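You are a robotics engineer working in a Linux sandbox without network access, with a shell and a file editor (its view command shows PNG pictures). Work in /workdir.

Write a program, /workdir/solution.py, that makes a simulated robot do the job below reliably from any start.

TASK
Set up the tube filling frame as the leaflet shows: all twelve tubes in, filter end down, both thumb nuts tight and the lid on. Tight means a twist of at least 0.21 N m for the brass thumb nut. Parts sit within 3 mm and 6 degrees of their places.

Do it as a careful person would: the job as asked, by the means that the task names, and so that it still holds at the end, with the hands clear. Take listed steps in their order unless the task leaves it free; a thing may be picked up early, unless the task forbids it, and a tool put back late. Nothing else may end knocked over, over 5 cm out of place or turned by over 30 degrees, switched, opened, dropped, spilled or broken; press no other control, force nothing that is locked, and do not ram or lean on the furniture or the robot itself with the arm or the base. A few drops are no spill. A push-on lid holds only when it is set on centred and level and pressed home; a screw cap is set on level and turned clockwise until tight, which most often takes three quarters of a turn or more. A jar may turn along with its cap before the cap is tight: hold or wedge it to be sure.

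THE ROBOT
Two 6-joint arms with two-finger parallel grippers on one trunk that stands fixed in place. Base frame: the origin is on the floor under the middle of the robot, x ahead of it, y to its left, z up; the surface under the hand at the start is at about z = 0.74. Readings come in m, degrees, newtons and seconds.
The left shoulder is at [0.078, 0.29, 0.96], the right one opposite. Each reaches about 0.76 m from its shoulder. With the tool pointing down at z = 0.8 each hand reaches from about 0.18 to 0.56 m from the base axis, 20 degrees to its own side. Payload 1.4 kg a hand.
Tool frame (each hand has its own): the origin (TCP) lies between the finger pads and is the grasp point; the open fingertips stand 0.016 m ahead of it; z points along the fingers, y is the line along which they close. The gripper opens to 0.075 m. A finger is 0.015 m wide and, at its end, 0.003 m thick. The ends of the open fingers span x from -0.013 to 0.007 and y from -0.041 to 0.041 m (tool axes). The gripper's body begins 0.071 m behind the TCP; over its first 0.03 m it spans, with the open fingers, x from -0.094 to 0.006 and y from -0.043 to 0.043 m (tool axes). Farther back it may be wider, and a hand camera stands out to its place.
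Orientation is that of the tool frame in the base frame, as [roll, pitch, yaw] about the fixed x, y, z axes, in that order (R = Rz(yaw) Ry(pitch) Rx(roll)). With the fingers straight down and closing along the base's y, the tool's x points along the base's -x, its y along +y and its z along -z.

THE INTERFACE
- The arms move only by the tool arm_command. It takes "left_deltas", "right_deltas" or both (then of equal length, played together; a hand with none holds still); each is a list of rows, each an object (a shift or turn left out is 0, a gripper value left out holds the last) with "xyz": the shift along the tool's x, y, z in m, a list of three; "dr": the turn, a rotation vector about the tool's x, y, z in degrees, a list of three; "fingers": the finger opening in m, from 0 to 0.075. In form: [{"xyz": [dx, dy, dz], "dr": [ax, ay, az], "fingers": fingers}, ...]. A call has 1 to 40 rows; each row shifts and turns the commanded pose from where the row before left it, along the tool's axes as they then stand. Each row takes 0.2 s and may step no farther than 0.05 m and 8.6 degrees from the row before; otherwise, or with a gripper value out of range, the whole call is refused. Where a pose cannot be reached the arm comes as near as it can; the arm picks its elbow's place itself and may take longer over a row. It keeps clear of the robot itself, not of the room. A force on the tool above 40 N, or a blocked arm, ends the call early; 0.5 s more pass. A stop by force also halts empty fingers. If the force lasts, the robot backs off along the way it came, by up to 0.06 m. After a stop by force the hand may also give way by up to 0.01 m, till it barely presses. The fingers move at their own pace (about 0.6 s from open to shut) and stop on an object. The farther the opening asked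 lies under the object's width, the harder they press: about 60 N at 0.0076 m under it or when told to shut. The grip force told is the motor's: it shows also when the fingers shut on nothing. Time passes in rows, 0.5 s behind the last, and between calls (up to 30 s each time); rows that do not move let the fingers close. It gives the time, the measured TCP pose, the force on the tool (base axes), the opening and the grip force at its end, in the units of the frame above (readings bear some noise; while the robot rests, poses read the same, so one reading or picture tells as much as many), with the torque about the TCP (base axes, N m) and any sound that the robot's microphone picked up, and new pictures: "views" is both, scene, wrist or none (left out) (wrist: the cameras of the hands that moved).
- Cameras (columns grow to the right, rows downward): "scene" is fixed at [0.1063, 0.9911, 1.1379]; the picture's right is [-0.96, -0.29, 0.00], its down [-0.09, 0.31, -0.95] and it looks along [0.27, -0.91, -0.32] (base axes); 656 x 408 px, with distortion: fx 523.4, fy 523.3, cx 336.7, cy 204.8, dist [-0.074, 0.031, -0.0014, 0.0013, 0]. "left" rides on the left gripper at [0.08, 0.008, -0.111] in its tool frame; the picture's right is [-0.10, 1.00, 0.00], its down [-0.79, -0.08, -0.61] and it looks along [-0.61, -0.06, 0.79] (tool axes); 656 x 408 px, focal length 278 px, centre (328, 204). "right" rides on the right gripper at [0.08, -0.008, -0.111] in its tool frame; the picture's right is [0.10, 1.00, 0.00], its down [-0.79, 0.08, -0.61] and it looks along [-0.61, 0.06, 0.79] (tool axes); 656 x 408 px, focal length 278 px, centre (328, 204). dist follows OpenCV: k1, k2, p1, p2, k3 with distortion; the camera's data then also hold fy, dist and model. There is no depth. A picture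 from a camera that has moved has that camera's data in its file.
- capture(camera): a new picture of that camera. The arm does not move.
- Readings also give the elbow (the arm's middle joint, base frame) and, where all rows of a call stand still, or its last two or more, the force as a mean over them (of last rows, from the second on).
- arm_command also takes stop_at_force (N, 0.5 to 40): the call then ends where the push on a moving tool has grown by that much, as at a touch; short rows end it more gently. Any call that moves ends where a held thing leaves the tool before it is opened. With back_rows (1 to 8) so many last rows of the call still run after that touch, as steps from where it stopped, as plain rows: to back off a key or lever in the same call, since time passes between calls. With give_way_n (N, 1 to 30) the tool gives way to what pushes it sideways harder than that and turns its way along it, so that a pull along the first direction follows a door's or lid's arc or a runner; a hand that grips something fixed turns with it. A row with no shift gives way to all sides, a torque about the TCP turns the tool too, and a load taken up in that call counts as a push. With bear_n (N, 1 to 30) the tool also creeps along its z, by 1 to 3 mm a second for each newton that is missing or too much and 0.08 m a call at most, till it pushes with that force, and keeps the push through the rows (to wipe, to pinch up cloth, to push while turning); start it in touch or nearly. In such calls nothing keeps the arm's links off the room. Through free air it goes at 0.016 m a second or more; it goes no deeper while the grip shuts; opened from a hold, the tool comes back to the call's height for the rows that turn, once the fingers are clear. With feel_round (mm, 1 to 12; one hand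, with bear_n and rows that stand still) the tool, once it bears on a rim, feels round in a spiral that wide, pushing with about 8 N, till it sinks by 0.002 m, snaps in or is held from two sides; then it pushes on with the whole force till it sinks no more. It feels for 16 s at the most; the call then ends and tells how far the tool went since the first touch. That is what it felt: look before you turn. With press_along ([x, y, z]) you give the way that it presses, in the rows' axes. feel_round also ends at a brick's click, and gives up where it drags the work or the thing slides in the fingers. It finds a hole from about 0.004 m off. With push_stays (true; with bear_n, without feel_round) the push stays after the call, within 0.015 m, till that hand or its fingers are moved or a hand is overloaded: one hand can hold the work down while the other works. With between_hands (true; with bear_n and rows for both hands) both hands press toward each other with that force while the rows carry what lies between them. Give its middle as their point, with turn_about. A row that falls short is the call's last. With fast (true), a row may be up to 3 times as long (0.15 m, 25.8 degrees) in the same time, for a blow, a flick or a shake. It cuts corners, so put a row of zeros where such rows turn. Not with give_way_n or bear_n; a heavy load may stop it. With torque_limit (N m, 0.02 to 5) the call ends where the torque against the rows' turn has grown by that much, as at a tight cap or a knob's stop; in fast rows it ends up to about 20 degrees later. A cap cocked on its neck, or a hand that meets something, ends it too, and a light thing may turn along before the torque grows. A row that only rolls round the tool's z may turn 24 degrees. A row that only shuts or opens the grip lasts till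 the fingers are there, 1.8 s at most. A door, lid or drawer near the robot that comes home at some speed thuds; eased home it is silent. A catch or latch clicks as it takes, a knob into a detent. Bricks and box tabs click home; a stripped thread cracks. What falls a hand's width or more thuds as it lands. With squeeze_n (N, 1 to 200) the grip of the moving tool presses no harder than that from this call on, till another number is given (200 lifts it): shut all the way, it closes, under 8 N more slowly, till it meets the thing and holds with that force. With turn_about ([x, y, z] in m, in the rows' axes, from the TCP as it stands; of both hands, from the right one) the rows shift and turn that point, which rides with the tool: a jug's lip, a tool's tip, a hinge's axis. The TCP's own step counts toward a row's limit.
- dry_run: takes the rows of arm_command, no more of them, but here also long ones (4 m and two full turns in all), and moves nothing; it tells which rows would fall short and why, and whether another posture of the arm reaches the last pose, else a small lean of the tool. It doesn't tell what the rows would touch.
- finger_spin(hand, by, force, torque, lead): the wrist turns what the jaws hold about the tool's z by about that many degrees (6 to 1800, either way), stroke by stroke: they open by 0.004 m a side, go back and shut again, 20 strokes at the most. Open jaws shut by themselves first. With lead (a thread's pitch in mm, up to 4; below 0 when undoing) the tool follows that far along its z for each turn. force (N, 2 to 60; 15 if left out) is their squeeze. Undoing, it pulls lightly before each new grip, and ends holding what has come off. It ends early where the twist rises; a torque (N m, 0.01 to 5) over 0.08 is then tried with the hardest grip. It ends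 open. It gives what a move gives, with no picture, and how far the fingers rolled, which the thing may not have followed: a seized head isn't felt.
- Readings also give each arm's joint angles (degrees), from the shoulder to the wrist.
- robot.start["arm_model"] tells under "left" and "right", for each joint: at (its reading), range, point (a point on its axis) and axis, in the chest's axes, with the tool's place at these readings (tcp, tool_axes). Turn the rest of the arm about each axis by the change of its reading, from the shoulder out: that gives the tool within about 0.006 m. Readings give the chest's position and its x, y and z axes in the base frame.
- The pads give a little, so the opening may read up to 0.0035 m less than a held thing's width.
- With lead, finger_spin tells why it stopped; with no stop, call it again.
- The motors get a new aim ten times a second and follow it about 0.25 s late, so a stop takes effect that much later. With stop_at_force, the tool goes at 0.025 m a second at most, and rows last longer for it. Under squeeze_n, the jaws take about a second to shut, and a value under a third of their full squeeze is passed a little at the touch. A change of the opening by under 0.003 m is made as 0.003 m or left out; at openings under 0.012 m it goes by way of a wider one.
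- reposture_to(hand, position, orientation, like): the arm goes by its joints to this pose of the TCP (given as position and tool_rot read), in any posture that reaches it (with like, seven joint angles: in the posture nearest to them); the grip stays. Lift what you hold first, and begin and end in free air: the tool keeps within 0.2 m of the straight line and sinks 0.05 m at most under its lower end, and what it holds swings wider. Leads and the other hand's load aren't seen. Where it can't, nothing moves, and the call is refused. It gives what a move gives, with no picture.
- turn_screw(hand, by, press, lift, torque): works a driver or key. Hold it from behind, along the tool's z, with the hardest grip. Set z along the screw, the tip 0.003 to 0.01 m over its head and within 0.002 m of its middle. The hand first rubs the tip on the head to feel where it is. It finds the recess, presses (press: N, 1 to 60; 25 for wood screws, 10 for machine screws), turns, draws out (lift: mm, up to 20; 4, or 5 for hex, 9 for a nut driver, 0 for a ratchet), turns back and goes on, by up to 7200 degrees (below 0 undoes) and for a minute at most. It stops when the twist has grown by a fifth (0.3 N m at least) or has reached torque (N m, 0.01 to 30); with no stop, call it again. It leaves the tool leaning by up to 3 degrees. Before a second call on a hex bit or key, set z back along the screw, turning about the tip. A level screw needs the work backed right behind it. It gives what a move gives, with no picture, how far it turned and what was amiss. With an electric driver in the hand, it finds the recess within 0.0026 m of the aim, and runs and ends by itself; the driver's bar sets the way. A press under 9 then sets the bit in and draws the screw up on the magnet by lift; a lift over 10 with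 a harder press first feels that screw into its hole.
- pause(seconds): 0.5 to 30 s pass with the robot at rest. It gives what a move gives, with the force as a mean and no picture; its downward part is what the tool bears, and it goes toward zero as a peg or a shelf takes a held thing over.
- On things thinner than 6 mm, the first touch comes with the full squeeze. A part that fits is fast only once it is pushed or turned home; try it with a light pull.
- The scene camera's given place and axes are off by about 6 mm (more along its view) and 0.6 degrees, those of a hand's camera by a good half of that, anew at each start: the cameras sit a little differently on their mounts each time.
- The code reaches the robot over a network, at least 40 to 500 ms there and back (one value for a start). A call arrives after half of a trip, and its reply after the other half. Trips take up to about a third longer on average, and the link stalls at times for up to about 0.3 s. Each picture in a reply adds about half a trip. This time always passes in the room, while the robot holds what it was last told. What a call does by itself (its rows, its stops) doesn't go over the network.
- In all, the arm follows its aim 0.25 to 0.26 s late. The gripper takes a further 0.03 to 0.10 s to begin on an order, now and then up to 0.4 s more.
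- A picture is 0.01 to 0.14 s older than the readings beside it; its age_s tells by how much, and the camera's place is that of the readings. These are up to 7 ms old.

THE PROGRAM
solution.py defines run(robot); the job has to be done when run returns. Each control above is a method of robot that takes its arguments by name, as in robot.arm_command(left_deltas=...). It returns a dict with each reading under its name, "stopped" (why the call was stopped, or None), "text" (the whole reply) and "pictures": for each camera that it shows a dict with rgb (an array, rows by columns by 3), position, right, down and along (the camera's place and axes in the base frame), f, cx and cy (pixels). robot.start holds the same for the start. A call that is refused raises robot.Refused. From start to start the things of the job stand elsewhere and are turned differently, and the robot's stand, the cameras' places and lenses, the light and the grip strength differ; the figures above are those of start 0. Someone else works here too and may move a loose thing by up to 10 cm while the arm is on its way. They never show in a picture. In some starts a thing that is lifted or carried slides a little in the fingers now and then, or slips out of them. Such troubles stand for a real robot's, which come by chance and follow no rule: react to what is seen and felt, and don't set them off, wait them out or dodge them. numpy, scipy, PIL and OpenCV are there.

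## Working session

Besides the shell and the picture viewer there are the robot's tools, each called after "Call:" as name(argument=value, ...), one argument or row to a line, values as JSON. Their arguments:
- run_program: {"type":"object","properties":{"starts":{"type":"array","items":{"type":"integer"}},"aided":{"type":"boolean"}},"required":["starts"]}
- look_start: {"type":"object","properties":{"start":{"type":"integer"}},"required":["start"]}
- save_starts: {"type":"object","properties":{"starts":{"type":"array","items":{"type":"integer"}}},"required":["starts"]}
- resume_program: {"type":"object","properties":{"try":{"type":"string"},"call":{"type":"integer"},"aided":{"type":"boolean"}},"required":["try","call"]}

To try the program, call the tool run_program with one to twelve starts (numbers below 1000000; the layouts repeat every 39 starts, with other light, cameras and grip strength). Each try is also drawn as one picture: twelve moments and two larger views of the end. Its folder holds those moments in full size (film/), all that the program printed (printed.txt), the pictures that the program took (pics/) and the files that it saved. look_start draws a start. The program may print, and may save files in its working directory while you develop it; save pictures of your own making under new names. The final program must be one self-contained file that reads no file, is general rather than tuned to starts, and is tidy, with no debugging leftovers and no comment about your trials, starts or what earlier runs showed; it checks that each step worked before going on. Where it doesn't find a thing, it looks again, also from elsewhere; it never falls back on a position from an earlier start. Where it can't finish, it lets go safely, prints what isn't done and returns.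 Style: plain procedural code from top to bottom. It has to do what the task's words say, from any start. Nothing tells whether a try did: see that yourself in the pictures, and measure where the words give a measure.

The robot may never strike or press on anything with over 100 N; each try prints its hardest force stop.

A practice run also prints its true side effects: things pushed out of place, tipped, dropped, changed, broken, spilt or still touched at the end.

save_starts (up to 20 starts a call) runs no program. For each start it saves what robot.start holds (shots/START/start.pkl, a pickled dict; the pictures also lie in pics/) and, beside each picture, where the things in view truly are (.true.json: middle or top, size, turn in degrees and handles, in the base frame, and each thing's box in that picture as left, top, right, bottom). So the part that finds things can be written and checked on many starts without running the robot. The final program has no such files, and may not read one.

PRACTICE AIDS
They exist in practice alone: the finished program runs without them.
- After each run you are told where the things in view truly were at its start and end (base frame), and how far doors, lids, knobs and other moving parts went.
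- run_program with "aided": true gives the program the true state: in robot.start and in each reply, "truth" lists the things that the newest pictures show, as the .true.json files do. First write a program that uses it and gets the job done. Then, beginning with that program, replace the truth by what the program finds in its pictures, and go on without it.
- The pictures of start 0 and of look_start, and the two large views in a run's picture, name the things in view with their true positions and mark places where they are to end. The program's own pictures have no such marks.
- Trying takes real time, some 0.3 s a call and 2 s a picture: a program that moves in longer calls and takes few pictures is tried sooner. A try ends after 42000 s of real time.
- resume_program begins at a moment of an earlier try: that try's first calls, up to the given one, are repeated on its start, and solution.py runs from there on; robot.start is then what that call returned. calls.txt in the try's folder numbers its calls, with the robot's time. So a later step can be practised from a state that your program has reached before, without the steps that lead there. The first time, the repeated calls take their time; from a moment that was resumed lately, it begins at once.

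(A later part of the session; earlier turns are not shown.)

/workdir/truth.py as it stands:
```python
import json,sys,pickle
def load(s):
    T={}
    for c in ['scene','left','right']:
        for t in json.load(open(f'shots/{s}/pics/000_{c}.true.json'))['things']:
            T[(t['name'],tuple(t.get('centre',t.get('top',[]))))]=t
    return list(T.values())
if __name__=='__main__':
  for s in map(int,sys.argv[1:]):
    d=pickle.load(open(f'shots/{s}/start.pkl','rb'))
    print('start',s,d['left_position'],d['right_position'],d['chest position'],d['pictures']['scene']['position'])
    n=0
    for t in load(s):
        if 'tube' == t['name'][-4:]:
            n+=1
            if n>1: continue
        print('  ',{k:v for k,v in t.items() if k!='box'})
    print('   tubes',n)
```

View /workdir/v/m0.png

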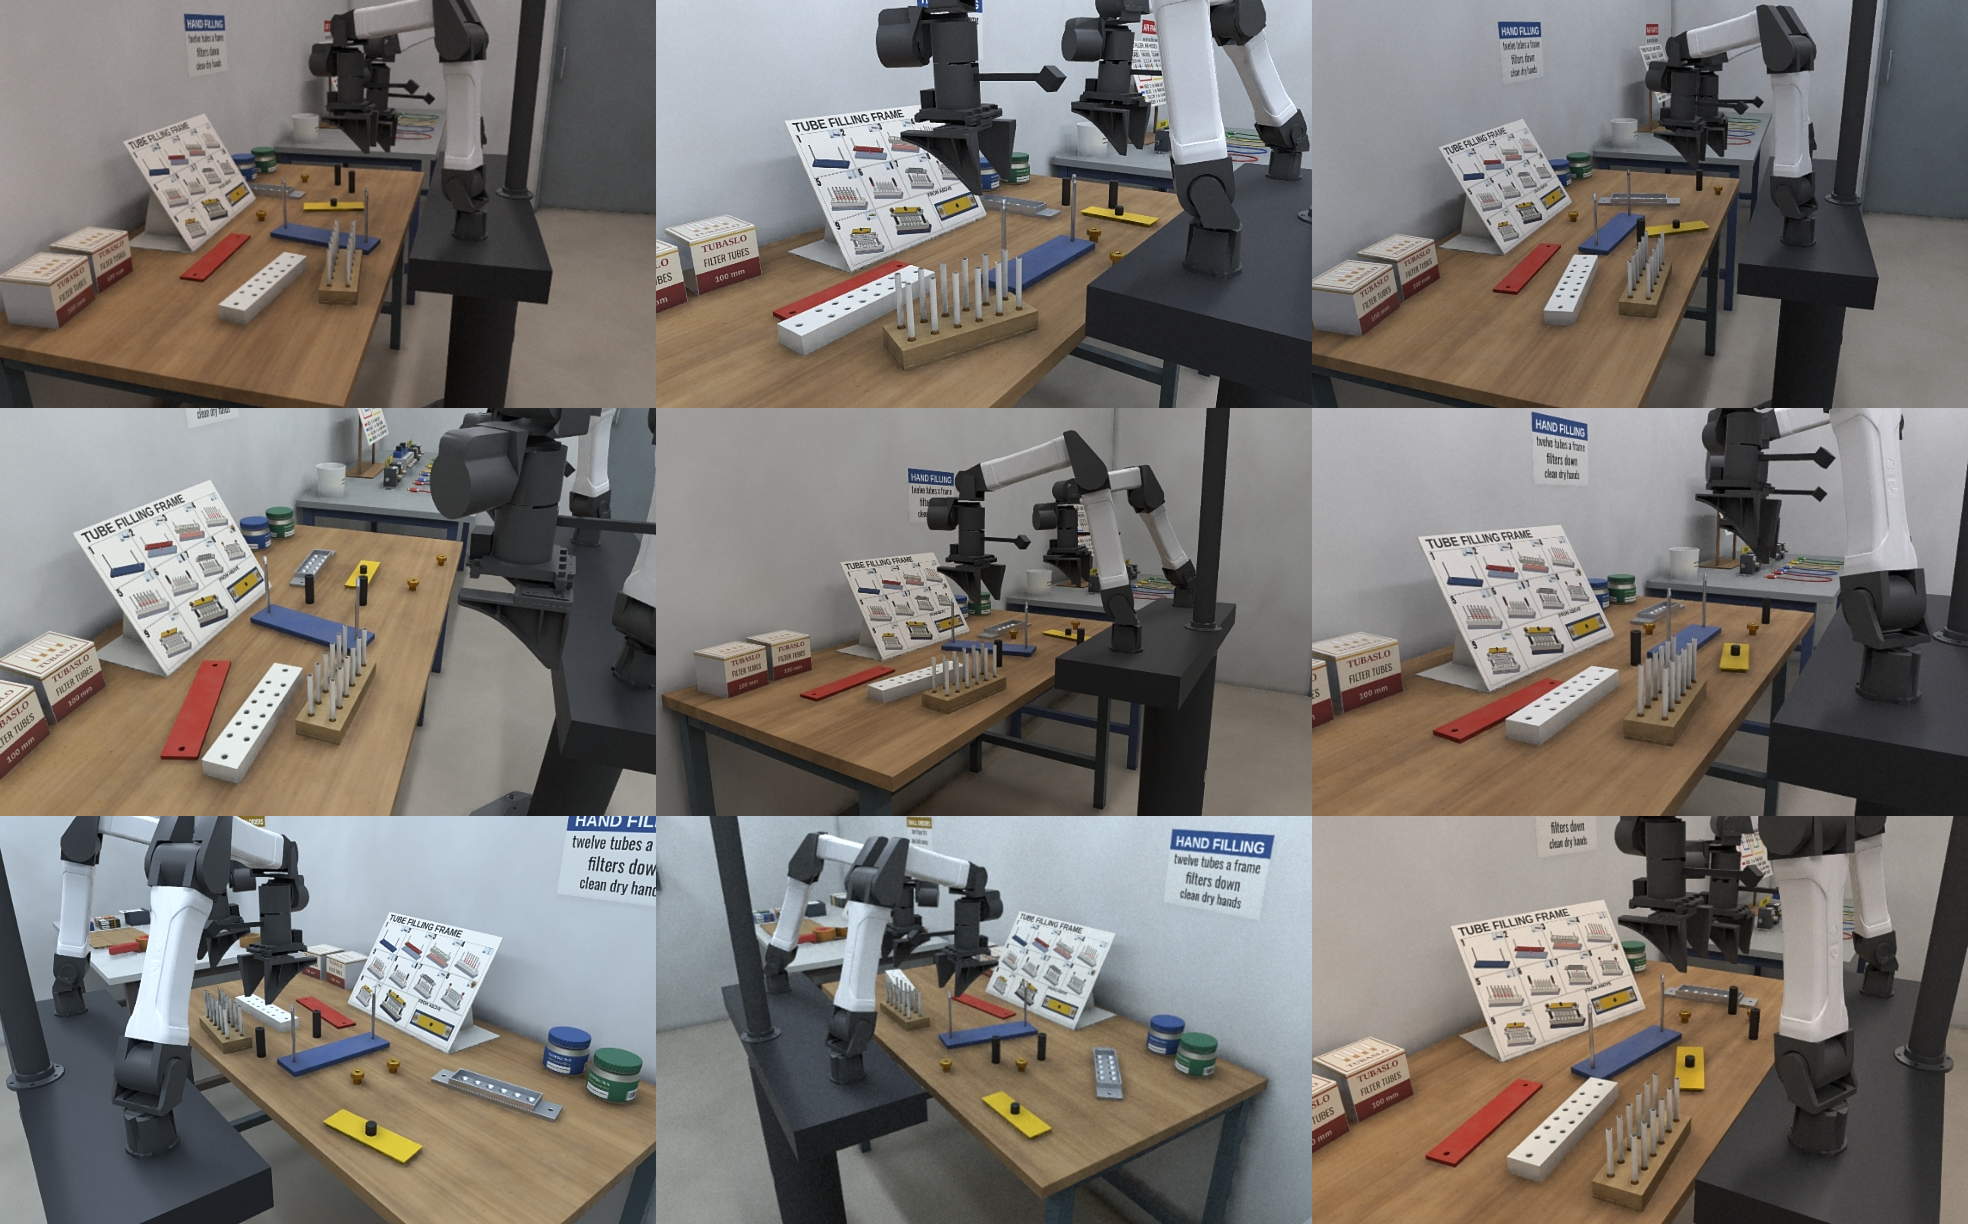

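```bash
cd /workdir; cat > tab.py <<'E'
from truth import *
import numpy as np
names=set()
for s in range(40):
    d=pickle.load(open(f'shots/{s}/start.pkl','rb'))
    T=load(s)
    o=f'{s:2d} cam'+str(np.round(d['pictures']['scene']['position'],2))
    tb=[t for t in T if t['name']=='cork-tipped tube']
    for t in T:
        names.add((t['name'],tuple(t['size'])))
        if t['name']!='cork-tipped tube':
            o+=f" | {t['name'].split()[-1]} {t['centre'][0]:.2f} {t['centre'][1]:.2f} {t['yaw']:.0f}"
    c=np.mean([t['centre'] for t in tb],0)
    o+=f" | rack {c[0]:.2f} {c[1]:.2f} {tb[0]['yaw']:.0f} n{len(tb)} z{c[2]:.3f}"
    print(o)
print(names)
E
python3 tab.py
```

```text
 0 cam[0.11 0.99 1.14] | base 0.39 -0.01 -179 | pad 0.57 0.36 -100 | block 0.45 0.34 -98 | sleeve 0.40 0.16 71 | rack 0.31 0.27 -81 n12 z0.796
 1 cam[0.08 1.3  1.25] | base 0.41 0.12 -12 | pad 0.62 0.27 -90 | block 0.45 0.40 -99 | sleeve 0.43 -0.29 18 | rack 0.31 0.32 -81 n12 z0.796
 2 cam[-0.07  0.94  1.11] | base 0.38 0.16 88 | pad 0.58 0.44 -89 | block 0.50 0.48 -90 | sleeve 0.43 -0.27 -169 | rack 0.34 0.45 -113 n12 z0.796
 3 cam[0.07 1.32 1.27] | base 0.53 0.09 -93 | pad 0.65 0.33 94 | block 0.50 0.41 -79 | sleeve 0.44 0.14 148 | rack 0.35 0.37 -85 n12 z0.796
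 4 cam[0.3  0.99 1.27] | base 0.64 0.13 167 | pad 0.73 0.43 -73 | block 0.61 0.44 -90 | sleeve 0.56 -0.03 75 | rack 0.50 0.35 -92 n12 z0.796
 5 cam[-0.24  1.36  1.14] | base 0.53 0.08 -166 | pad 0.66 0.51 90 | block 0.50 0.44 -101 | sleeve 0.43 0.20 -142 | rack 0.37 0.44 -97 n12 z0.796
 6 cam[0.06 0.92 1.08] | base 0.49 -0.17 -90 | pad 0.61 0.31 -93 | block 0.52 0.27 -87 | sleeve 0.37 -0.45 -99 | rack 0.37 0.22 -84 n12 z0.796
 7 cam[-0.07 -0.86  1.24] | base 0.56 -0.04 -2 | pad 0.70 0.21 84 | block 0.55 0.28 -89 | sleeve 0.41 0.07 148 | rack 0.39 0.22 -96 n12 z0.796
 8 cam[-0.2  -1.21  1.35] | base 0.53 -0.07 169 | pad 0.64 0.14 100 | block 0.50 0.45 -101 | sleeve 0.46 -0.21 173 | rack 0.39 0.19 -90 n12 z0.796
 9 cam[-0.01  0.86  1.24] | base 0.50 0.00 -100 | pad 0.59 0.33 -82 | block 0.45 0.29 -84 | sleeve 0.30 -0.20 42 | rack 0.30 0.30 -84 n12 z0.796
10 cam[0.08 0.88 1.17] | base 0.52 -0.00 -87 | pad 0.66 0.32 101 | block 0.48 0.31 -91 | sleeve 0.44 -0.06 -76 | rack 0.33 0.20 -91 n12 z0.796
11 cam[-0.01 -0.79  1.16] | base 0.52 0.05 -173 | pad 0.61 0.26 -68 | block 0.49 0.37 -90 | sleeve 0.38 -0.23 75 | rack 0.38 0.35 -93 n12 z0.796
12 cam[-0.07 -1.07  1.38] | base 0.57 -0.08 3 | pad 0.72 0.27 -89 | block 0.60 0.23 -101 | sleeve 0.40 0.05 55 | rack 0.47 0.22 -98 n12 z0.796
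13 cam[ 0.3  -0.76  1.12] | base 0.47 0.21 11 | pad 0.64 0.47 -92 | block 0.50 0.50 -98 | sleeve 0.67 0.07 93 | rack 0.37 0.45 -75 n12 z0.796
14 cam[-0.94  2.44  1.64] | base 0.59 0.10 -105 | pad 0.78 0.49 137 | block 0.59 0.44 -84 | sleeve 0.51 -0.15 -138 | sleeve 0.70 -0.09 109 | rack 0.47 0.39 -79 n11 z0.796
15 cam[ 0.28 -1.04  1.08] | base 0.42 0.06 19 | pad 0.69 0.28 73 | block 0.44 0.38 92 | sleeve 0.52 -0.10 65 | rack 0.33 0.27 -81 n12 z0.796
16 cam[0.05 1.31 1.34] | base 0.52 0.16 -12 | pad 0.64 0.48 -40 | block 0.47 0.40 -93 | sleeve 0.30 0.10 101 | rack 0.34 0.39 -101 n12 z0.796
17 cam[ 0.04 -0.85  1.07] | base 0.52 -0.11 71 | pad 0.67 0.32 -73 | block 0.54 0.27 -90 | sleeve 0.56 0.10 119 | rack 0.43 0.26 -72 n12 z0.796
18 cam[-0.21  1.23  1.37] | base 0.57 0.11 -112 | pad 0.56 0.42 111 | block 0.43 0.45 -88 | sleeve 0.26 -0.08 -121 | rack 0.32 0.31 -76 n12 z0.796
19 cam[0.27 0.88 1.26] | base 0.49 0.03 47 | pad 0.63 0.33 -103 | block 0.50 0.33 -98 | sleeve 0.61 -0.17 111 | rack 0.40 0.28 -91 n12 z0.796
20 cam[ 0.18 -0.74  1.18] | base 0.61 0.11 -174 | pad 0.66 0.41 106 | block 0.55 0.21 179 | sleeve 0.42 0.07 -29 | rack 0.47 0.41 -76 n12 z0.796
21 cam[-0.09  0.96  1.12] | base 0.51 0.14 157 | pad 0.61 0.41 -85 | block 0.45 0.44 -80 | sleeve 0.30 -0.04 45 | rack 0.30 0.34 -97 n12 z0.796
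22 cam[0.13 1.16 1.38] | base 0.53 0.10 175 | pad 0.75 0.29 -76 | block 0.62 0.33 -80 | sleeve 0.47 -0.06 -36 | rack 0.46 0.28 -105 n12 z0.796
23 cam[ 0.16 -0.95  1.09] | base 0.36 -0.04 172 | pad 0.58 0.26 90 | block 0.46 0.25 -96 | sleeve 0.36 -0.30 100 | rack 0.31 0.19 -89 n12 z0.796
24 cam[-0.09  1.3   1.37] | base 0.55 0.11 -71 | pad 0.64 0.48 -96 | block 0.47 0.49 105 | sleeve 0.39 0.01 174 | rack 0.30 0.31 -77 n12 z0.796
25 cam[ 0.3  -0.13  1.82] | base 0.58 0.19 9 | pad 0.70 0.45 91 | block 0.60 0.40 -87 | sleeve 0.63 0.10 -79 | rack 0.49 0.38 -74 n12 z0.796
26 cam[ 0.02 -0.65  1.07] | base 0.59 0.24 171 | pad 0.72 0.50 62 | block 0.55 0.47 -92 | sleeve 0.58 0.12 46 | rack 0.45 0.44 -93 n12 z0.796
27 cam[0.   0.94 1.13] | base 0.53 0.07 -10 | pad 0.67 0.40 77 | block 0.56 0.40 -94 | sleeve 0.44 0.19 -9 | rack 0.44 0.35 -81 n12 z0.796
28 cam[-0.12 -1.66  1.54] | base 0.49 -0.06 -75 | pad 0.67 0.27 92 | block 0.50 0.28 -101 | sleeve 0.62 -0.03 -44 | rack 0.36 0.22 -93 n12 z0.796
29 cam[ 0.3  -0.79  1.23] | base 0.41 -0.21 87 | pad 0.63 0.10 90 | block 0.48 0.57 25 | sleeve 0.54 0.16 177 | rack 0.39 0.27 -87 n12 z0.796
30 cam[0.09 0.89 1.22] | base 0.51 -0.00 -100 | pad 0.66 0.27 78 | block 0.52 0.34 -103 | sleeve 0.35 0.01 116 | rack 0.36 0.26 -80 n12 z0.796
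31 cam[ 0.25 -0.87  1.19] | base 0.59 0.00 164 | pad 0.76 0.23 -91 | block 0.64 0.27 -93 | sleeve 0.69 -0.29 73 | rack 0.53 0.23 -93 n12 z0.796
32 cam[-0.22 -1.6   1.18] | base 0.57 0.02 -90 | pad 0.72 0.25 -88 | block 0.57 0.34 -100 | sleeve 0.59 -0.28 81 | rack 0.40 0.26 -86 n12 z0.796
33 cam[0.29 1.11 1.16] | base 0.58 0.06 -57 | pad 0.71 0.43 97 | block 0.55 0.44 70 | sleeve 0.65 -0.13 71 | rack 0.39 0.35 -71 n12 z0.796
34 cam[0.22 1.03 1.25] | base 0.51 0.19 26 | pad 0.62 0.48 87 | block 0.50 0.46 -103 | sleeve 0.34 0.27 36 | rack 0.34 0.44 -93 n12 z0.796
35 cam[0.13 1.05 1.08] | base 0.49 0.11 -75 | pad 0.76 0.42 93 | block 0.51 0.46 -84 | sleeve 0.59 -0.14 61 | rack 0.41 0.38 -95 n12 z0.796
36 cam[0.3  0.96 1.06] | base 0.55 -0.00 -72 | pad 0.78 0.22 -112 | block 0.64 0.34 -84 | sleeve 0.44 -0.04 52 | rack 0.50 0.27 -98 n12 z0.796
37 cam[ 0.17 -1.04  1.19] | base 0.58 -0.07 -128 | pad 0.76 0.20 -96 | block 0.60 0.25 -96 | sleeve 0.41 -0.40 -19 | rack 0.45 0.21 -83 n12 z0.796
38 cam[-0.14 -1.21  1.25] | base 0.56 -0.08 73 | pad 0.71 0.29 -113 | block 0.53 0.35 -92 | sleeve 0.38 -0.06 42 | rack 0.41 0.12 -85 n12 z0.796
39 cam[ 0.06 -0.82  1.07] | base 0.39 -0.01 -179 | pad 0.57 0.36 -100 | block 0.45 0.34 -98 | sleeve 0.40 0.16 71 | rack 0.31 0.27 -81 n12 z0.796
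{('cork-tipped tube', (0.008, 0.008, 0.1)), ('red rubber pad', (0.256, 0.056, 0.008)), ('black sleeve', (0.022, 0.022, 0.071)), ('white tube block', (0.256, 0.056, 0.03)), ('filling frame base', (0.27, 0.08, 0.151))}
```

Call:
look_start(
  start=7,
)

```text
time_s: 0.0
left_position: [0.3467, 0.1923, 0.9632]
left_tool_rot: [179.9, 0.5, 179.3]
left_contact_force: [-1.0, 1.3, -0.4]
left_torque: [0.0, 0.02, 0.0]
left_opening: 0.075
left_finger_force: 0.1
left_joint angles: [18.3, 16.3, 0.0, 89.6, 73.7, 90.3, 17.6]
left_elbow: [0.1489, 0.2699, 1.213]
right_position: [0.3228, -0.0911, 0.9633]
right_tool_rot: [179.9, 0.5, -179.6]
right_contact_force: [0.0, -0.8, 0.1]
right_torque: [-0.03, -0.03, -0.02]
right_opening: 0.075
right_finger_force: 0.0
right_joint angles: [34.4, 21.6, 0.0, 82.5, 75.5, 90.2, 34.0]
right_elbow: [0.1571, -0.2338, 1.2048]
chest position: [0.0001, -0.0001, 0.9601]
chest axes: [[1.0, -0.0002, 0.0], [0.0002, 1.0, 0.0], [0.0, 0.0, 1.0]]
pictures: runs/003_start7/pics/000_scene.png, runs/003_start7/pics/000_right.png, runs/003_start7/pics/000_left.png
```

View /workdir/runs/003_start7/pics/000_scene.png

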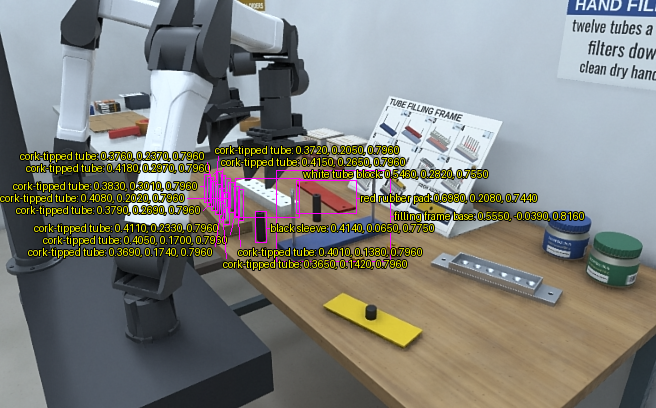

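```bash
cd /workdir; python3 -c "
import cv2,numpy as np
rows=[np.hstack([cv2.imread(f'shots/{s}/pics/000_{c}.png') for c in ['scene','right','left']]) for s in [25,29,14,20]]
cv2.imwrite(f'v/m0.png',np.vstack(rows))
im=cv2.imread('shots/7/pics/000_right.png')
cv2.imwrite('v/a.png',cv2.resize(im,None,fx=2.6,fy=2.6,interpolation=cv2.INTER_CUBIC))
"
```

```text
(no output)
```

View /workdir/v/m0.png

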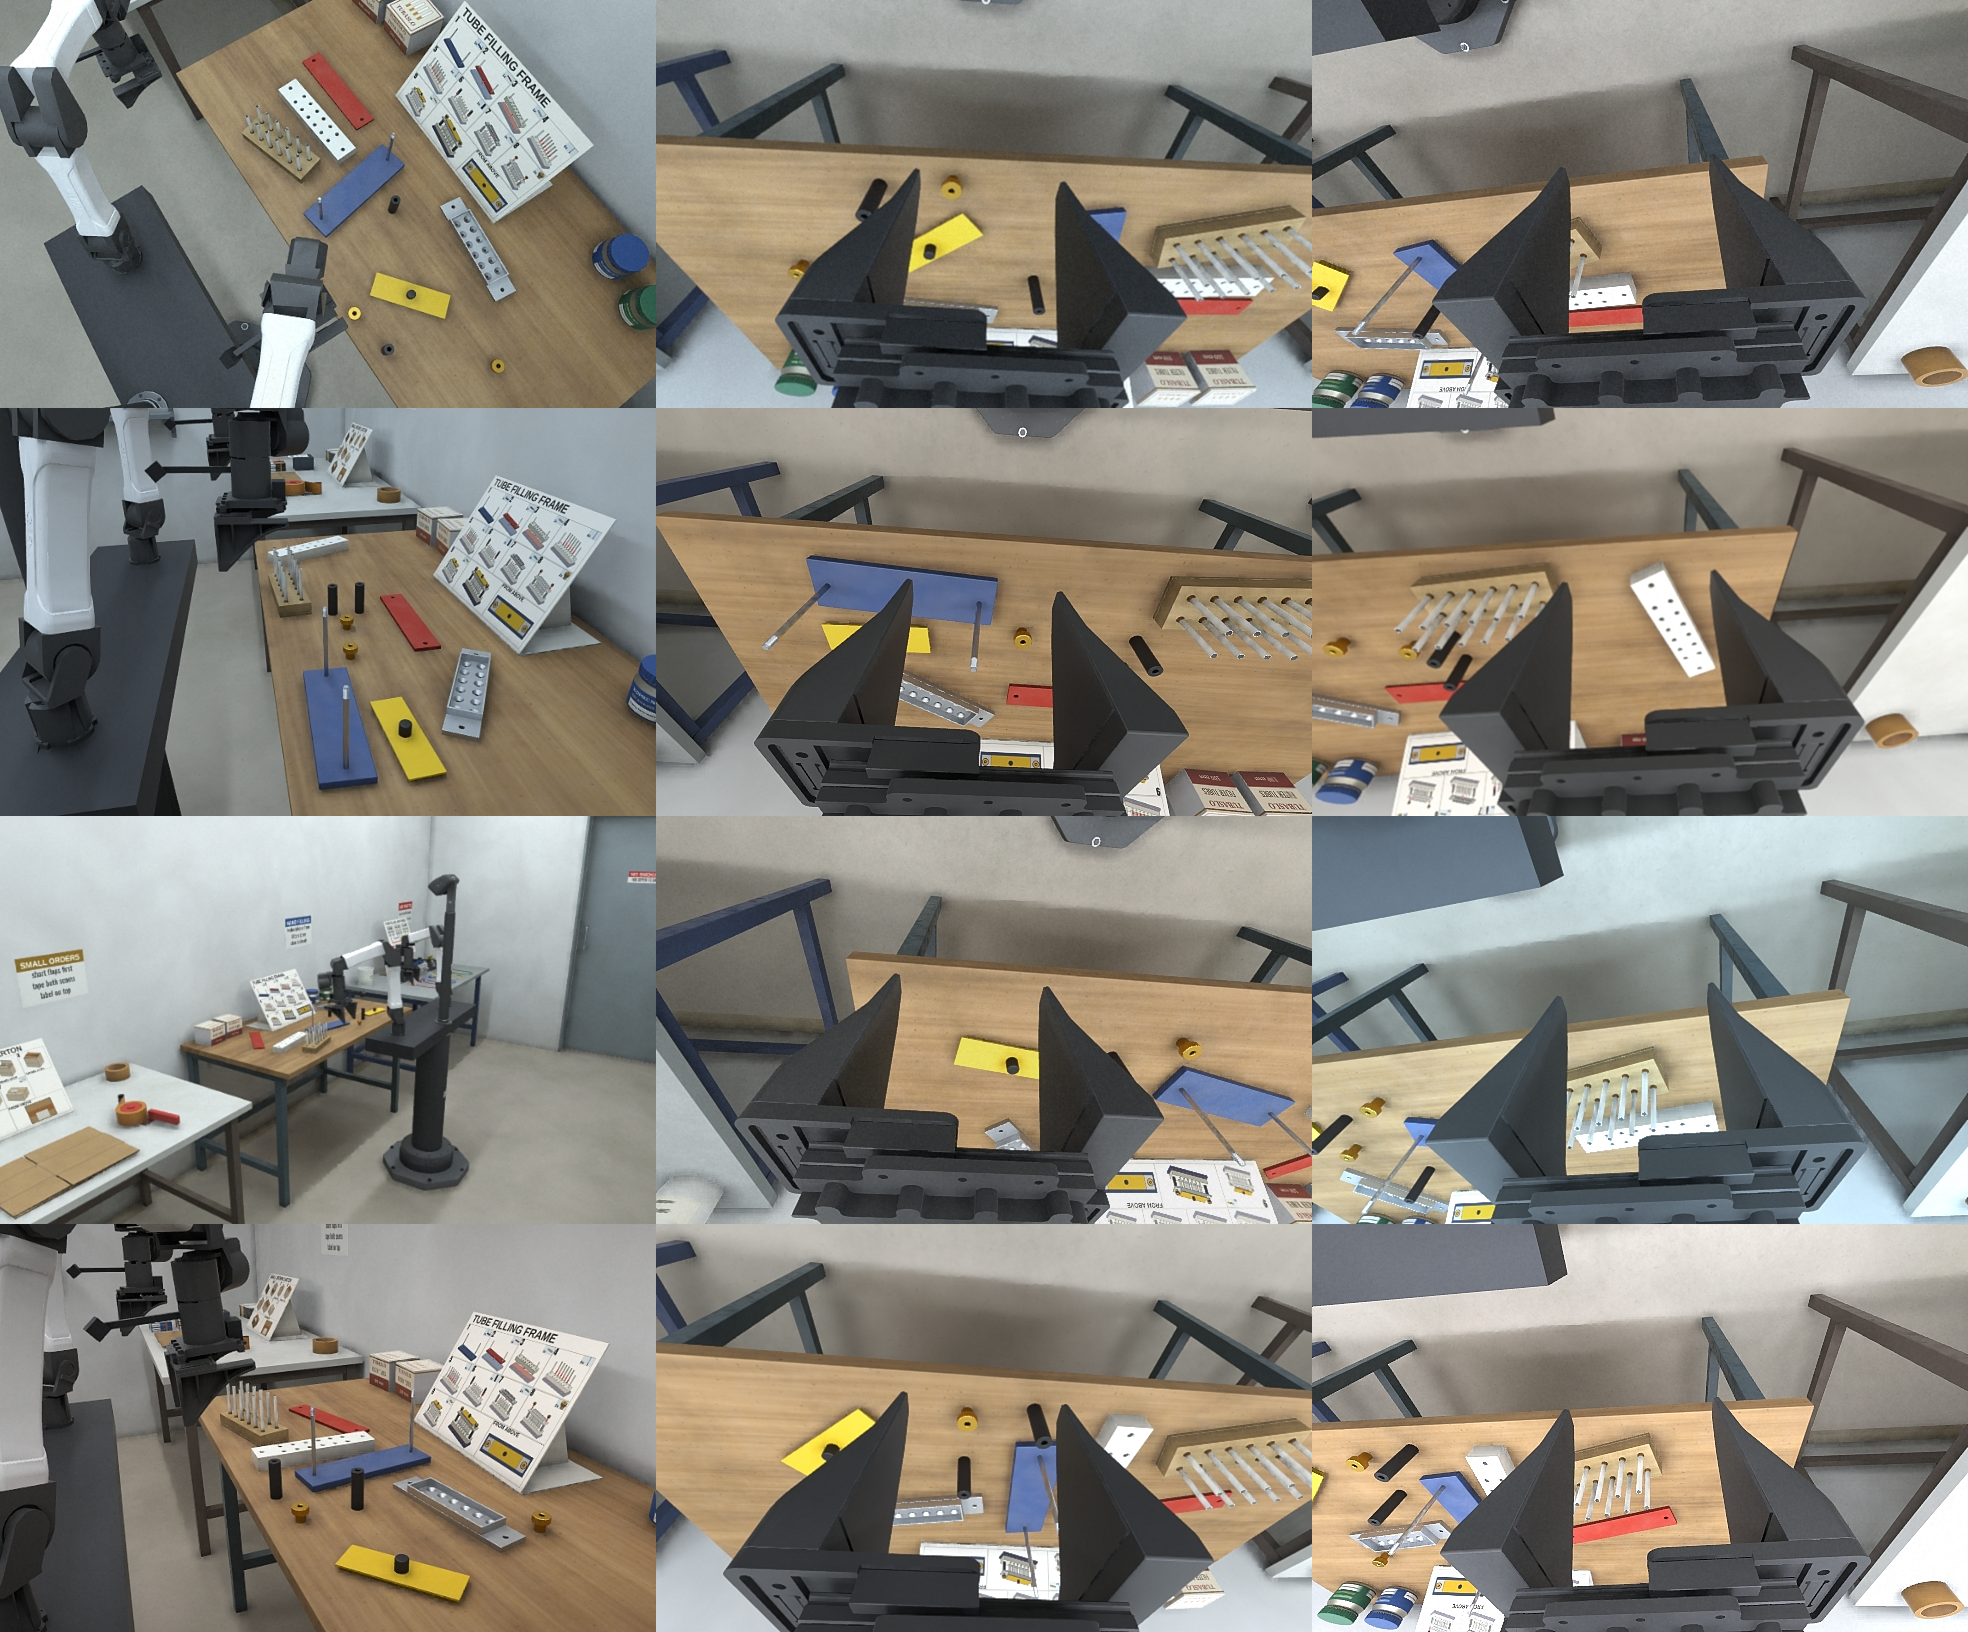

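```bash
cd /workdir; cat > chk.py <<'E'
import pickle,numpy as np
from scipy.spatial.transform import Rotation as Ro
np.set_printoptions(precision=4,suppress=True,linewidth=160)
def zero(m):
    q=np.radians(m['at']);P=np.array(m['point']);A=np.array(m['axis']);t=np.array(m['tcp']);R=np.array(m['tool_axes']).T
    for i in [6,5,4,3,1,0]:
        r=Ro.from_rotvec(-q[i]*A[i]/np.linalg.norm(A[i])).as_matrix()
        for j in range(i+1,7):
            P[j]=P[i]+r@(P[j]-P[i]);A[j]=r@A[j]
        t=P[i]+r@(t-P[i]);R=r@R
    return P,A,t,R
for h in ['left','right']:
    Z=[zero(pickle.load(open(f'shots/{s}/start.pkl','rb'))['arm_model'][h]) for s in range(40)]
    for k in range(4):
        a=np.array([z[k] for z in Z]);print(h,k);print(a.mean(0),'sd',a.std(0).max())
for s in range(0,40,3):
    d=pickle.load(open(f'shots/{s}/start.pkl','rb'))
    for h in ['left','right']:
        p=d['pictures'][h];R=Ro.from_euler('xyz',d[h+'_tool_rot'],degrees=True).as_matrix()
        print(s,h,p['rgb'].shape,p['f'],p['cx'],p['cy'],p.get('dist'),R.T@(p['position']-d[h+'_position']),R.T@p['along'],R.T@p['right'])
E
python3 chk.py
```

```text
left 0
[[ 0.06    0.3    -0.0409]
 [ 0.08    0.3    -0.    ]
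 [ 0.08    0.3    -0.    ]
 [ 0.08    0.3     0.264 ]
 [ 0.02    0.3     0.509 ]
 [-0.0195  0.3     0.583 ]
 [ 0.02    0.2647  0.583 ]] sd 7.478403195632804e-05
left 1
[[ 0.  0. -1.]
 [-0.  1.  0.]
 [ 0.  0.  0.]
 [-0.  1. -0.]
 [-0.  1.  0.]
 [-1. -0.  0.]
 [-0.  1.  0.]] sd 8.691601075375491e-05
left 2
[0.064  0.1337 0.583 ] sd 7.58464235129832e-05
left 3
[[ 1.  0.  0.]
 [ 0. -0. -1.]
 [-0.  1. -0.]] sd 0.00010565357298637375
right 0
[[ 0.06   -0.3    -0.0409]
 [ 0.08   -0.3    -0.    ]
 [ 0.08   -0.3    -0.    ]
 [ 0.08   -0.3     0.264 ]
 [ 0.02   -0.3     0.509 ]
 [-0.0195 -0.3     0.583 ]
 [ 0.02   -0.2647  0.583 ]] sd 6.674971335619914e-05
right 1
[[ 0.  0.  1.]
 [-0.  1.  0.]
 [ 0.  0.  0.]
 [-0.  1. -0.]
 [-0.  1. -0.]
 [ 1. -0.  0.]
 [-0.  1.  0.]] sd 9.842865813474302e-05
right 2
[ 0.064  -0.1337  0.583 ] sd 7.521975129992392e-05
right 3
[[ 1.  0. -0.]
 [-0.  0.  1.]
 [ 0. -1.  0.]] sd 0.00010371918607715426
0 left (408, 656, 3) 277.6 328.0 204.0 None [ 0.0803  0.0091 -0.1112] [-0.6097 -0.062   0.7901] [-0.0985  0.9951  0.0022]
0 right (408, 656, 3) 277.6 328.0 204.0 None [ 0.0812 -0.0068 -0.1112] [-0.6102  0.0571  0.7902] [0.0963 0.9954 0.0025]
3 left (408, 656, 3) 277.6 328.0 204.0 None [ 0.0809  0.0077 -0.1108] [-0.6086 -0.0589  0.7913] [-0.0972  0.9953 -0.0007]
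3 right (408, 656, 3) 277.6 328.0 204.0 None [ 0.0804 -0.0091 -0.1109] [-0.6085  0.0609  0.7912] [ 0.0983  0.9952 -0.0011]
6 left (408, 656, 3) 277.6 328.0 204.0 None [ 0.0804  0.0073 -0.1112] [-0.6103 -0.0594  0.79  ] [-0.0968  0.9953  0.0001]
6 right (408, 656, 3) 277.6 328.0 204.0 None [ 0.0797 -0.0082 -0.1113] [-0.6103  0.0599  0.79  ] [0.0983 0.9951 0.0005]
9 left (408, 656, 3) 277.6 328.0 204.0 None [ 0.0802  0.0071 -0.1111] [-0.6091 -0.06    0.7909] [-0.0976  0.9952  0.0003]
9 right (408, 656, 3) 277.6 328.0 204.0 None [ 0.0797 -0.0083 -0.111 ] [-0.6092  0.06    0.7906] [ 0.0979  0.9951 -0.0001]
12 left (408, 656, 3) 277.6 328.0 204.0 None [ 0.08    0.0086 -0.1112] [-0.6093 -0.0593  0.7907] [-0.0953  0.9954  0.0012]
12 right (408, 656, 3) 277.6 328.0 204.0 None [ 0.0819 -0.0072 -0.1102] [-0.6093  0.0606  0.7905] [0.0996 0.995  0.0006]
15 left (408, 656, 3) 277.6 328.0 204.0 None [ 0.0812  0.0074 -0.1114] [-0.6089 -0.0602  0.7909] [-0.0971  0.9952  0.0011]
15 right (408, 656, 3) 277.6 328.0 204.0 None [ 0.0803 -0.009  -0.1113] [-0.6096  0.0586  0.7905] [0.097  0.9952 0.001 ]
18 left (408, 656, 3) 277.6 328.0 204.0 None [ 0.0806  0.0072 -0.1108] [-0.6083 -0.059   0.7915] [-0.0971  0.9953 -0.0004]
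18 right (408, 656, 3) 277.6 328.0 204.0 None [ 0.0796 -0.0084 -0.1111] [-0.6084  0.0606  0.7913] [ 0.0978  0.9952 -0.001 ]
21 left (408, 656, 3) 277.6 328.0 204.0 None [ 0.0805  0.0074 -0.1113] [-0.6084 -0.0592  0.7914] [-0.0971  0.9952 -0.0002]
21 right (408, 656, 3) 277.6 328.0 204.0 None [ 0.0799 -0.0085 -0.1115] [-0.6078  0.0604  0.7917] [ 0.0979  0.9952 -0.0008]
24 left (408, 656, 3) 277.6 328.0 204.0 None [ 0.0797  0.0081 -0.111 ] [-0.6087 -0.0588  0.7912] [-0.0973  0.9953 -0.001 ]
24 right (408, 656, 3) 277.6 328.0 204.0 None [ 0.0802 -0.0065 -0.1117] [-0.609   0.0597  0.7909] [ 0.0968  0.9953 -0.0005]
27 left (408, 656, 3) 277.6 328.0 204.0 None [ 0.0809  0.0088 -0.1113] [-0.61   -0.0596  0.7902] [-0.0975  0.9952 -0.0002]
27 right (408, 656, 3) 277.6 328.0 204.0 None [ 0.0751 -0.007  -0.1025] [-0.6098  0.0609  0.7903] [ 0.0979  0.9952 -0.0012]
30 left (408, 656, 3) 277.6 328.0 204.0 None [ 0.0806  0.0069 -0.1111] [-0.6094 -0.0585  0.7907] [-0.0971  0.9953 -0.0012]
30 right (408, 656, 3) 277.6 328.0 204.0 None [ 0.0793 -0.0086 -0.1113] [-0.6085  0.0611  0.7912] [ 0.0986  0.9951 -0.001 ]
33 left (408, 656, 3) 277.6 328.0 204.0 None [ 0.0813  0.0074 -0.1111] [-0.6091 -0.0602  0.7909] [-0.0981  0.9951  0.0002]
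33 right (408, 656, 3) 277.6 328.0 204.0 None [ 0.0807 -0.0093 -0.1113] [-0.6097  0.0591  0.7903] [ 0.0965  0.9953 -0.    ]
36 left (408, 656, 3) 277.6 328.0 204.0 None [ 0.0802  0.0088 -0.111 ] [-0.6094 -0.0598  0.7906] [-0.0976  0.9952  0.0001]
36 right (408, 656, 3) 277.6 328.0 204.0 None [ 0.0808 -0.007  -0.1109] [-0.6088  0.0591  0.791 ] [ 0.0962  0.9954 -0.0004]
39 left (408, 656, 3) 277.6 328.0 204.0 None [ 0.08    0.0069 -0.111 ] [-0.6088 -0.0601  0.7911] [-0.0976  0.9952  0.0006]
39 right (408, 656, 3) 277.6 328.0 204.0 None [ 0.0791 -0.0079 -0.1114] [-0.6092  0.0605  0.7908] [ 0.0982  0.9951 -0.0005]
```

```bash
cd /workdir; cat > solution.py <<'E'
import os,sys,time,pickle
import numpy as np
def run(robot):
    print(os.getcwd(),os.listdir('.'),os.path.exists('/workdir/shots'),sys.version,os.cpu_count())
    print([a for a in dir(robot) if not a.startswith('_')])
    def show(r,h='left'):
        print(r['time_s'],r[h+'_position'],r[h+'_tool_rot'],r[h+'_contact_force'],r[h+'_torque'],r[h+'_joint angles'],r['stopped'])
    show(robot.start)
    t=time.time()
    for i in range(3):
        r=robot.arm_command(left_deltas=[{'xyz':[0,0,0]}]);show(r)
    print(r['text'])
    r=robot.arm_command(left_deltas=[{'xyz':[-0.025,0,0]}]*4);show(r)
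    for i in range(2):
        r=robot.arm_command(left_deltas=[{'xyz':[0,0,0]}]);show(r)
    for ax in range(3):
      for sg in (1,-1):
        for i in range(8):
            d=[0,0,0];d[ax]=sg*0.001
            r=robot.arm_command(left_deltas=[{'xyz':d}]);show(r)
        print()
    print('real',time.time()-t);t=time.time()
    r=robot.pause(seconds=2);show(r);print(r['text'])
    r=robot.capture(camera='left');print(r.keys(),r['text'])
    print('real',time.time()-t)
    r=robot.dry_run(left_deltas=[{'xyz':[-0.3,0,0.1]}]);print(r)
    r=robot.arm_command(left_deltas=[{'fingers':0.0}],views='wrist');print(r['text']); print(r.get('truth'))
E
```

```text
(no output)
```

Call:
run_program(
  starts=[0],
  aided=true,
)

```text
start 0: the program ran to its end; ended at 48 s after 58 calls; force stops 0; side effects: none; picture: runs/004_start0/film.png
truly, at the start (base frame, m): filling frame base middle [0.391, -0.006, 0.816], turned -179.0 degrees; red rubber pad middle [0.568, 0.364, 0.744], turned -100.0 degrees; white tube block middle [0.447, 0.34, 0.755], turned -98.0 degrees; cork-tipped tube middle [0.317, 0.347, 0.796], turned -81.0 degrees; cork-tipped tube middle [0.322, 0.315, 0.796], turned -81.0 degrees; cork-tipped tube middle [0.326, 0.284, 0.796], turned -81.0 degrees; cork-tipped tube middle [0.331, 0.252, 0.796], turned -81.0 degrees; cork-tipped tube middle [0.336, 0.221, 0.796], turned -81.0 degrees; cork-tipped tube middle [0.341, 0.189, 0.796], turned -81.0 degrees; cork-tipped tube middle [0.281, 0.342, 0.796], turned -81.0 degrees; cork-tipped tube middle [0.286, 0.31, 0.796], turned -81.0 degrees; cork-tipped tube middle [0.291, 0.278, 0.796], turned -81.0 degrees; cork-tipped tube middle [0.296, 0.247, 0.796], turned -81.0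 degrees; cork-tipped tube middle [0.301, 0.215, 0.796], turned -81.0 degrees; cork-tipped tube middle [0.306, 0.183, 0.796], turned -81.0 degrees; black sleeve middle [0.399, 0.164, 0.775], turned 71.0 degrees
truly, at the end (base frame, m): filling frame base middle [0.391, -0.006, 0.816], turned -179.0 degrees; red rubber pad middle [0.568, 0.364, 0.744], turned -100.0 degrees; white tube block middle [0.447, 0.34, 0.755], turned -98.0 degrees; cork-tipped tube middle [0.317, 0.347, 0.796], turned -81.0 degrees; cork-tipped tube middle [0.322, 0.315, 0.796], turned -81.0 degrees; cork-tipped tube middle [0.326, 0.284, 0.796], turned -81.0 degrees; cork-tipped tube middle [0.331, 0.252, 0.796], turned -81.0 degrees; cork-tipped tube middle [0.336, 0.221, 0.796], turned -81.0 degrees; cork-tipped tube middle [0.341, 0.189, 0.796], turned -81.0 degrees; cork-tipped tube middle [0.281, 0.342, 0.796], turned -81.0 degrees; cork-tipped tube middle [0.286, 0.31, 0.796], turned -81.0 degrees; cork-tipped tube middle [0.291, 0.278, 0.796], turned -81.0 degrees; cork-tipped tube middle [0.296, 0.247, 0.796], turned -81.0 degrees; cork-tipped tube middle [0.301, 0.215, 0.796], turned -81.0 degrees; cork-tipped tube middle [0.306, 0.183, 0.796], turned -81.0 degrees; black sleeve middle [0.399, 0.164, 0.775], turned 71.0 degrees
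w a turn about the tool's z of: [140.0, -100.0]
chest position: [-0.0, 0.0001, 0.9599]
chest axes: [[1.0, 0.0, 0.0], [0.0, 1.0, 0.0], [0.0, 0.0, 1.0]]
[{'name': 'filling frame base', 'centre': [0.391, -0.006, 0.816], 'size': [0.27, 0.08, 0.151], 'yaw': -179.0, 'tilt': 0, 'foot_top_z': [0.74, 0.891]}, {'name': 'red rubber pad', 'centre': [0.568, 0.364, 0.744], 'size': [0.256, 0.056, 0.008], 'yaw': -100.0, 'tilt': 0, 'foot_top_z': [0.74, 0.748]}, {'name': 'white tube block', 'centre': [0.447, 0.34, 0.755], 'size': [0.256, 0.056, 0.03], 'yaw': -98.0, 'tilt': 0, 'foot_top_z': [0.74, 0.77]}, {'name': 'cork-tipped tube', 'centre': [0.317, 0.347, 0.796], 'size': [0.008, 0.008, 0.1], 'yaw': -81.0, 'tilt': 0, 'foot_top_z': [0.746, 0.846]}, {'name': 'cork-tipped tube', 'centre': [0.322, 0.315, 0.796], 'size': [0.008, 0.008, 0.1], 'yaw': -81.0, 'tilt': 0, 'foot_top_z': [0.746, 0.846]}, {'name': 'cork-tipped tube', 'centre': [0.326, 0.284, 0.796], 'size': [0.008, 0.008, 0.1], 'yaw': -81.0, 'tilt': 0, 'foot_top_z': [0.746, 0.846]}, {'name': 'cork-tipped tube', 'centre': [0.331, 0.252, 0.796], 'size': [0.008, 0.008, 0.1], 'yaw': -81.0, 'tilt': 0, 'foot_top_z': [0.746, 0.846]}, {'name': 'cork-tipped tube', 'centre': [0.336, 0.221, 0.796], 'size': [0.008, 0.008, 0.1], 'yaw': -81.0, 'tilt': 0, 'foot_top_z': [0.746, 0.846]}, {'name': 'cork-tipped tube', 'centre': [0.341, 0.189, 0.796], 'size': [0.008, 0.008, 0.1], 'yaw': -81.0, 'tilt': 0, 'foot_top_z': [0.746, 0.846]}, {'name': 'cork-tipped tube', 'centre': [0.281, 0.342, 0.796], 'size': [0.008, 0.008, 0.1], 'yaw': -81.0, 'tilt': 0, 'foot_top_z': [0.746, 0.846]}, {'name': 'cork-tipped tube', 'centre': [0.286, 0.31, 0.796], 'size': [0.008, 0.008, 0.1], 'yaw': -81.0, 'tilt': 0, 'foot_top_z': [0.746, 0.846]}, {'name': 'cork-tipped tube', 'centre':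 [0.291, 0.278, 0.796], 'size': [0.008, 0.008, 0.1], 'yaw': -81.0, 'tilt': 0, 'foot_top_z': [0.746, 0.846]}, {'name': 'cork-tipped tube', 'centre': [0.296, 0.247, 0.796], 'size': [0.008, 0.008, 0.1], 'yaw': -81.0, 'tilt': 0, 'foot_top_z': [0.746, 0.846]}, {'name': 'cork-tipped tube', 'centre': [0.301, 0.215, 0.796], 'size': [0.008, 0.008, 0.1], 'yaw': -81.0, 'tilt': 0, 'foot_top_z': [0.746, 0.846]}, {'name': 'cork-tipped tube', 'centre': [0.306, 0.183, 0.796], 'size': [0.008, 0.008, 0.1], 'yaw': -81.0, 'tilt': 0, 'foot_top_z': [0.746, 0.846]}, {'name': 'black sleeve', 'centre': [0.399, 0.164, 0.775], 'size': [0.022, 0.022, 0.071], 'yaw': 71.0, 'tilt': 0, 'foot_top_z': [0.74, 0.811]}]
```

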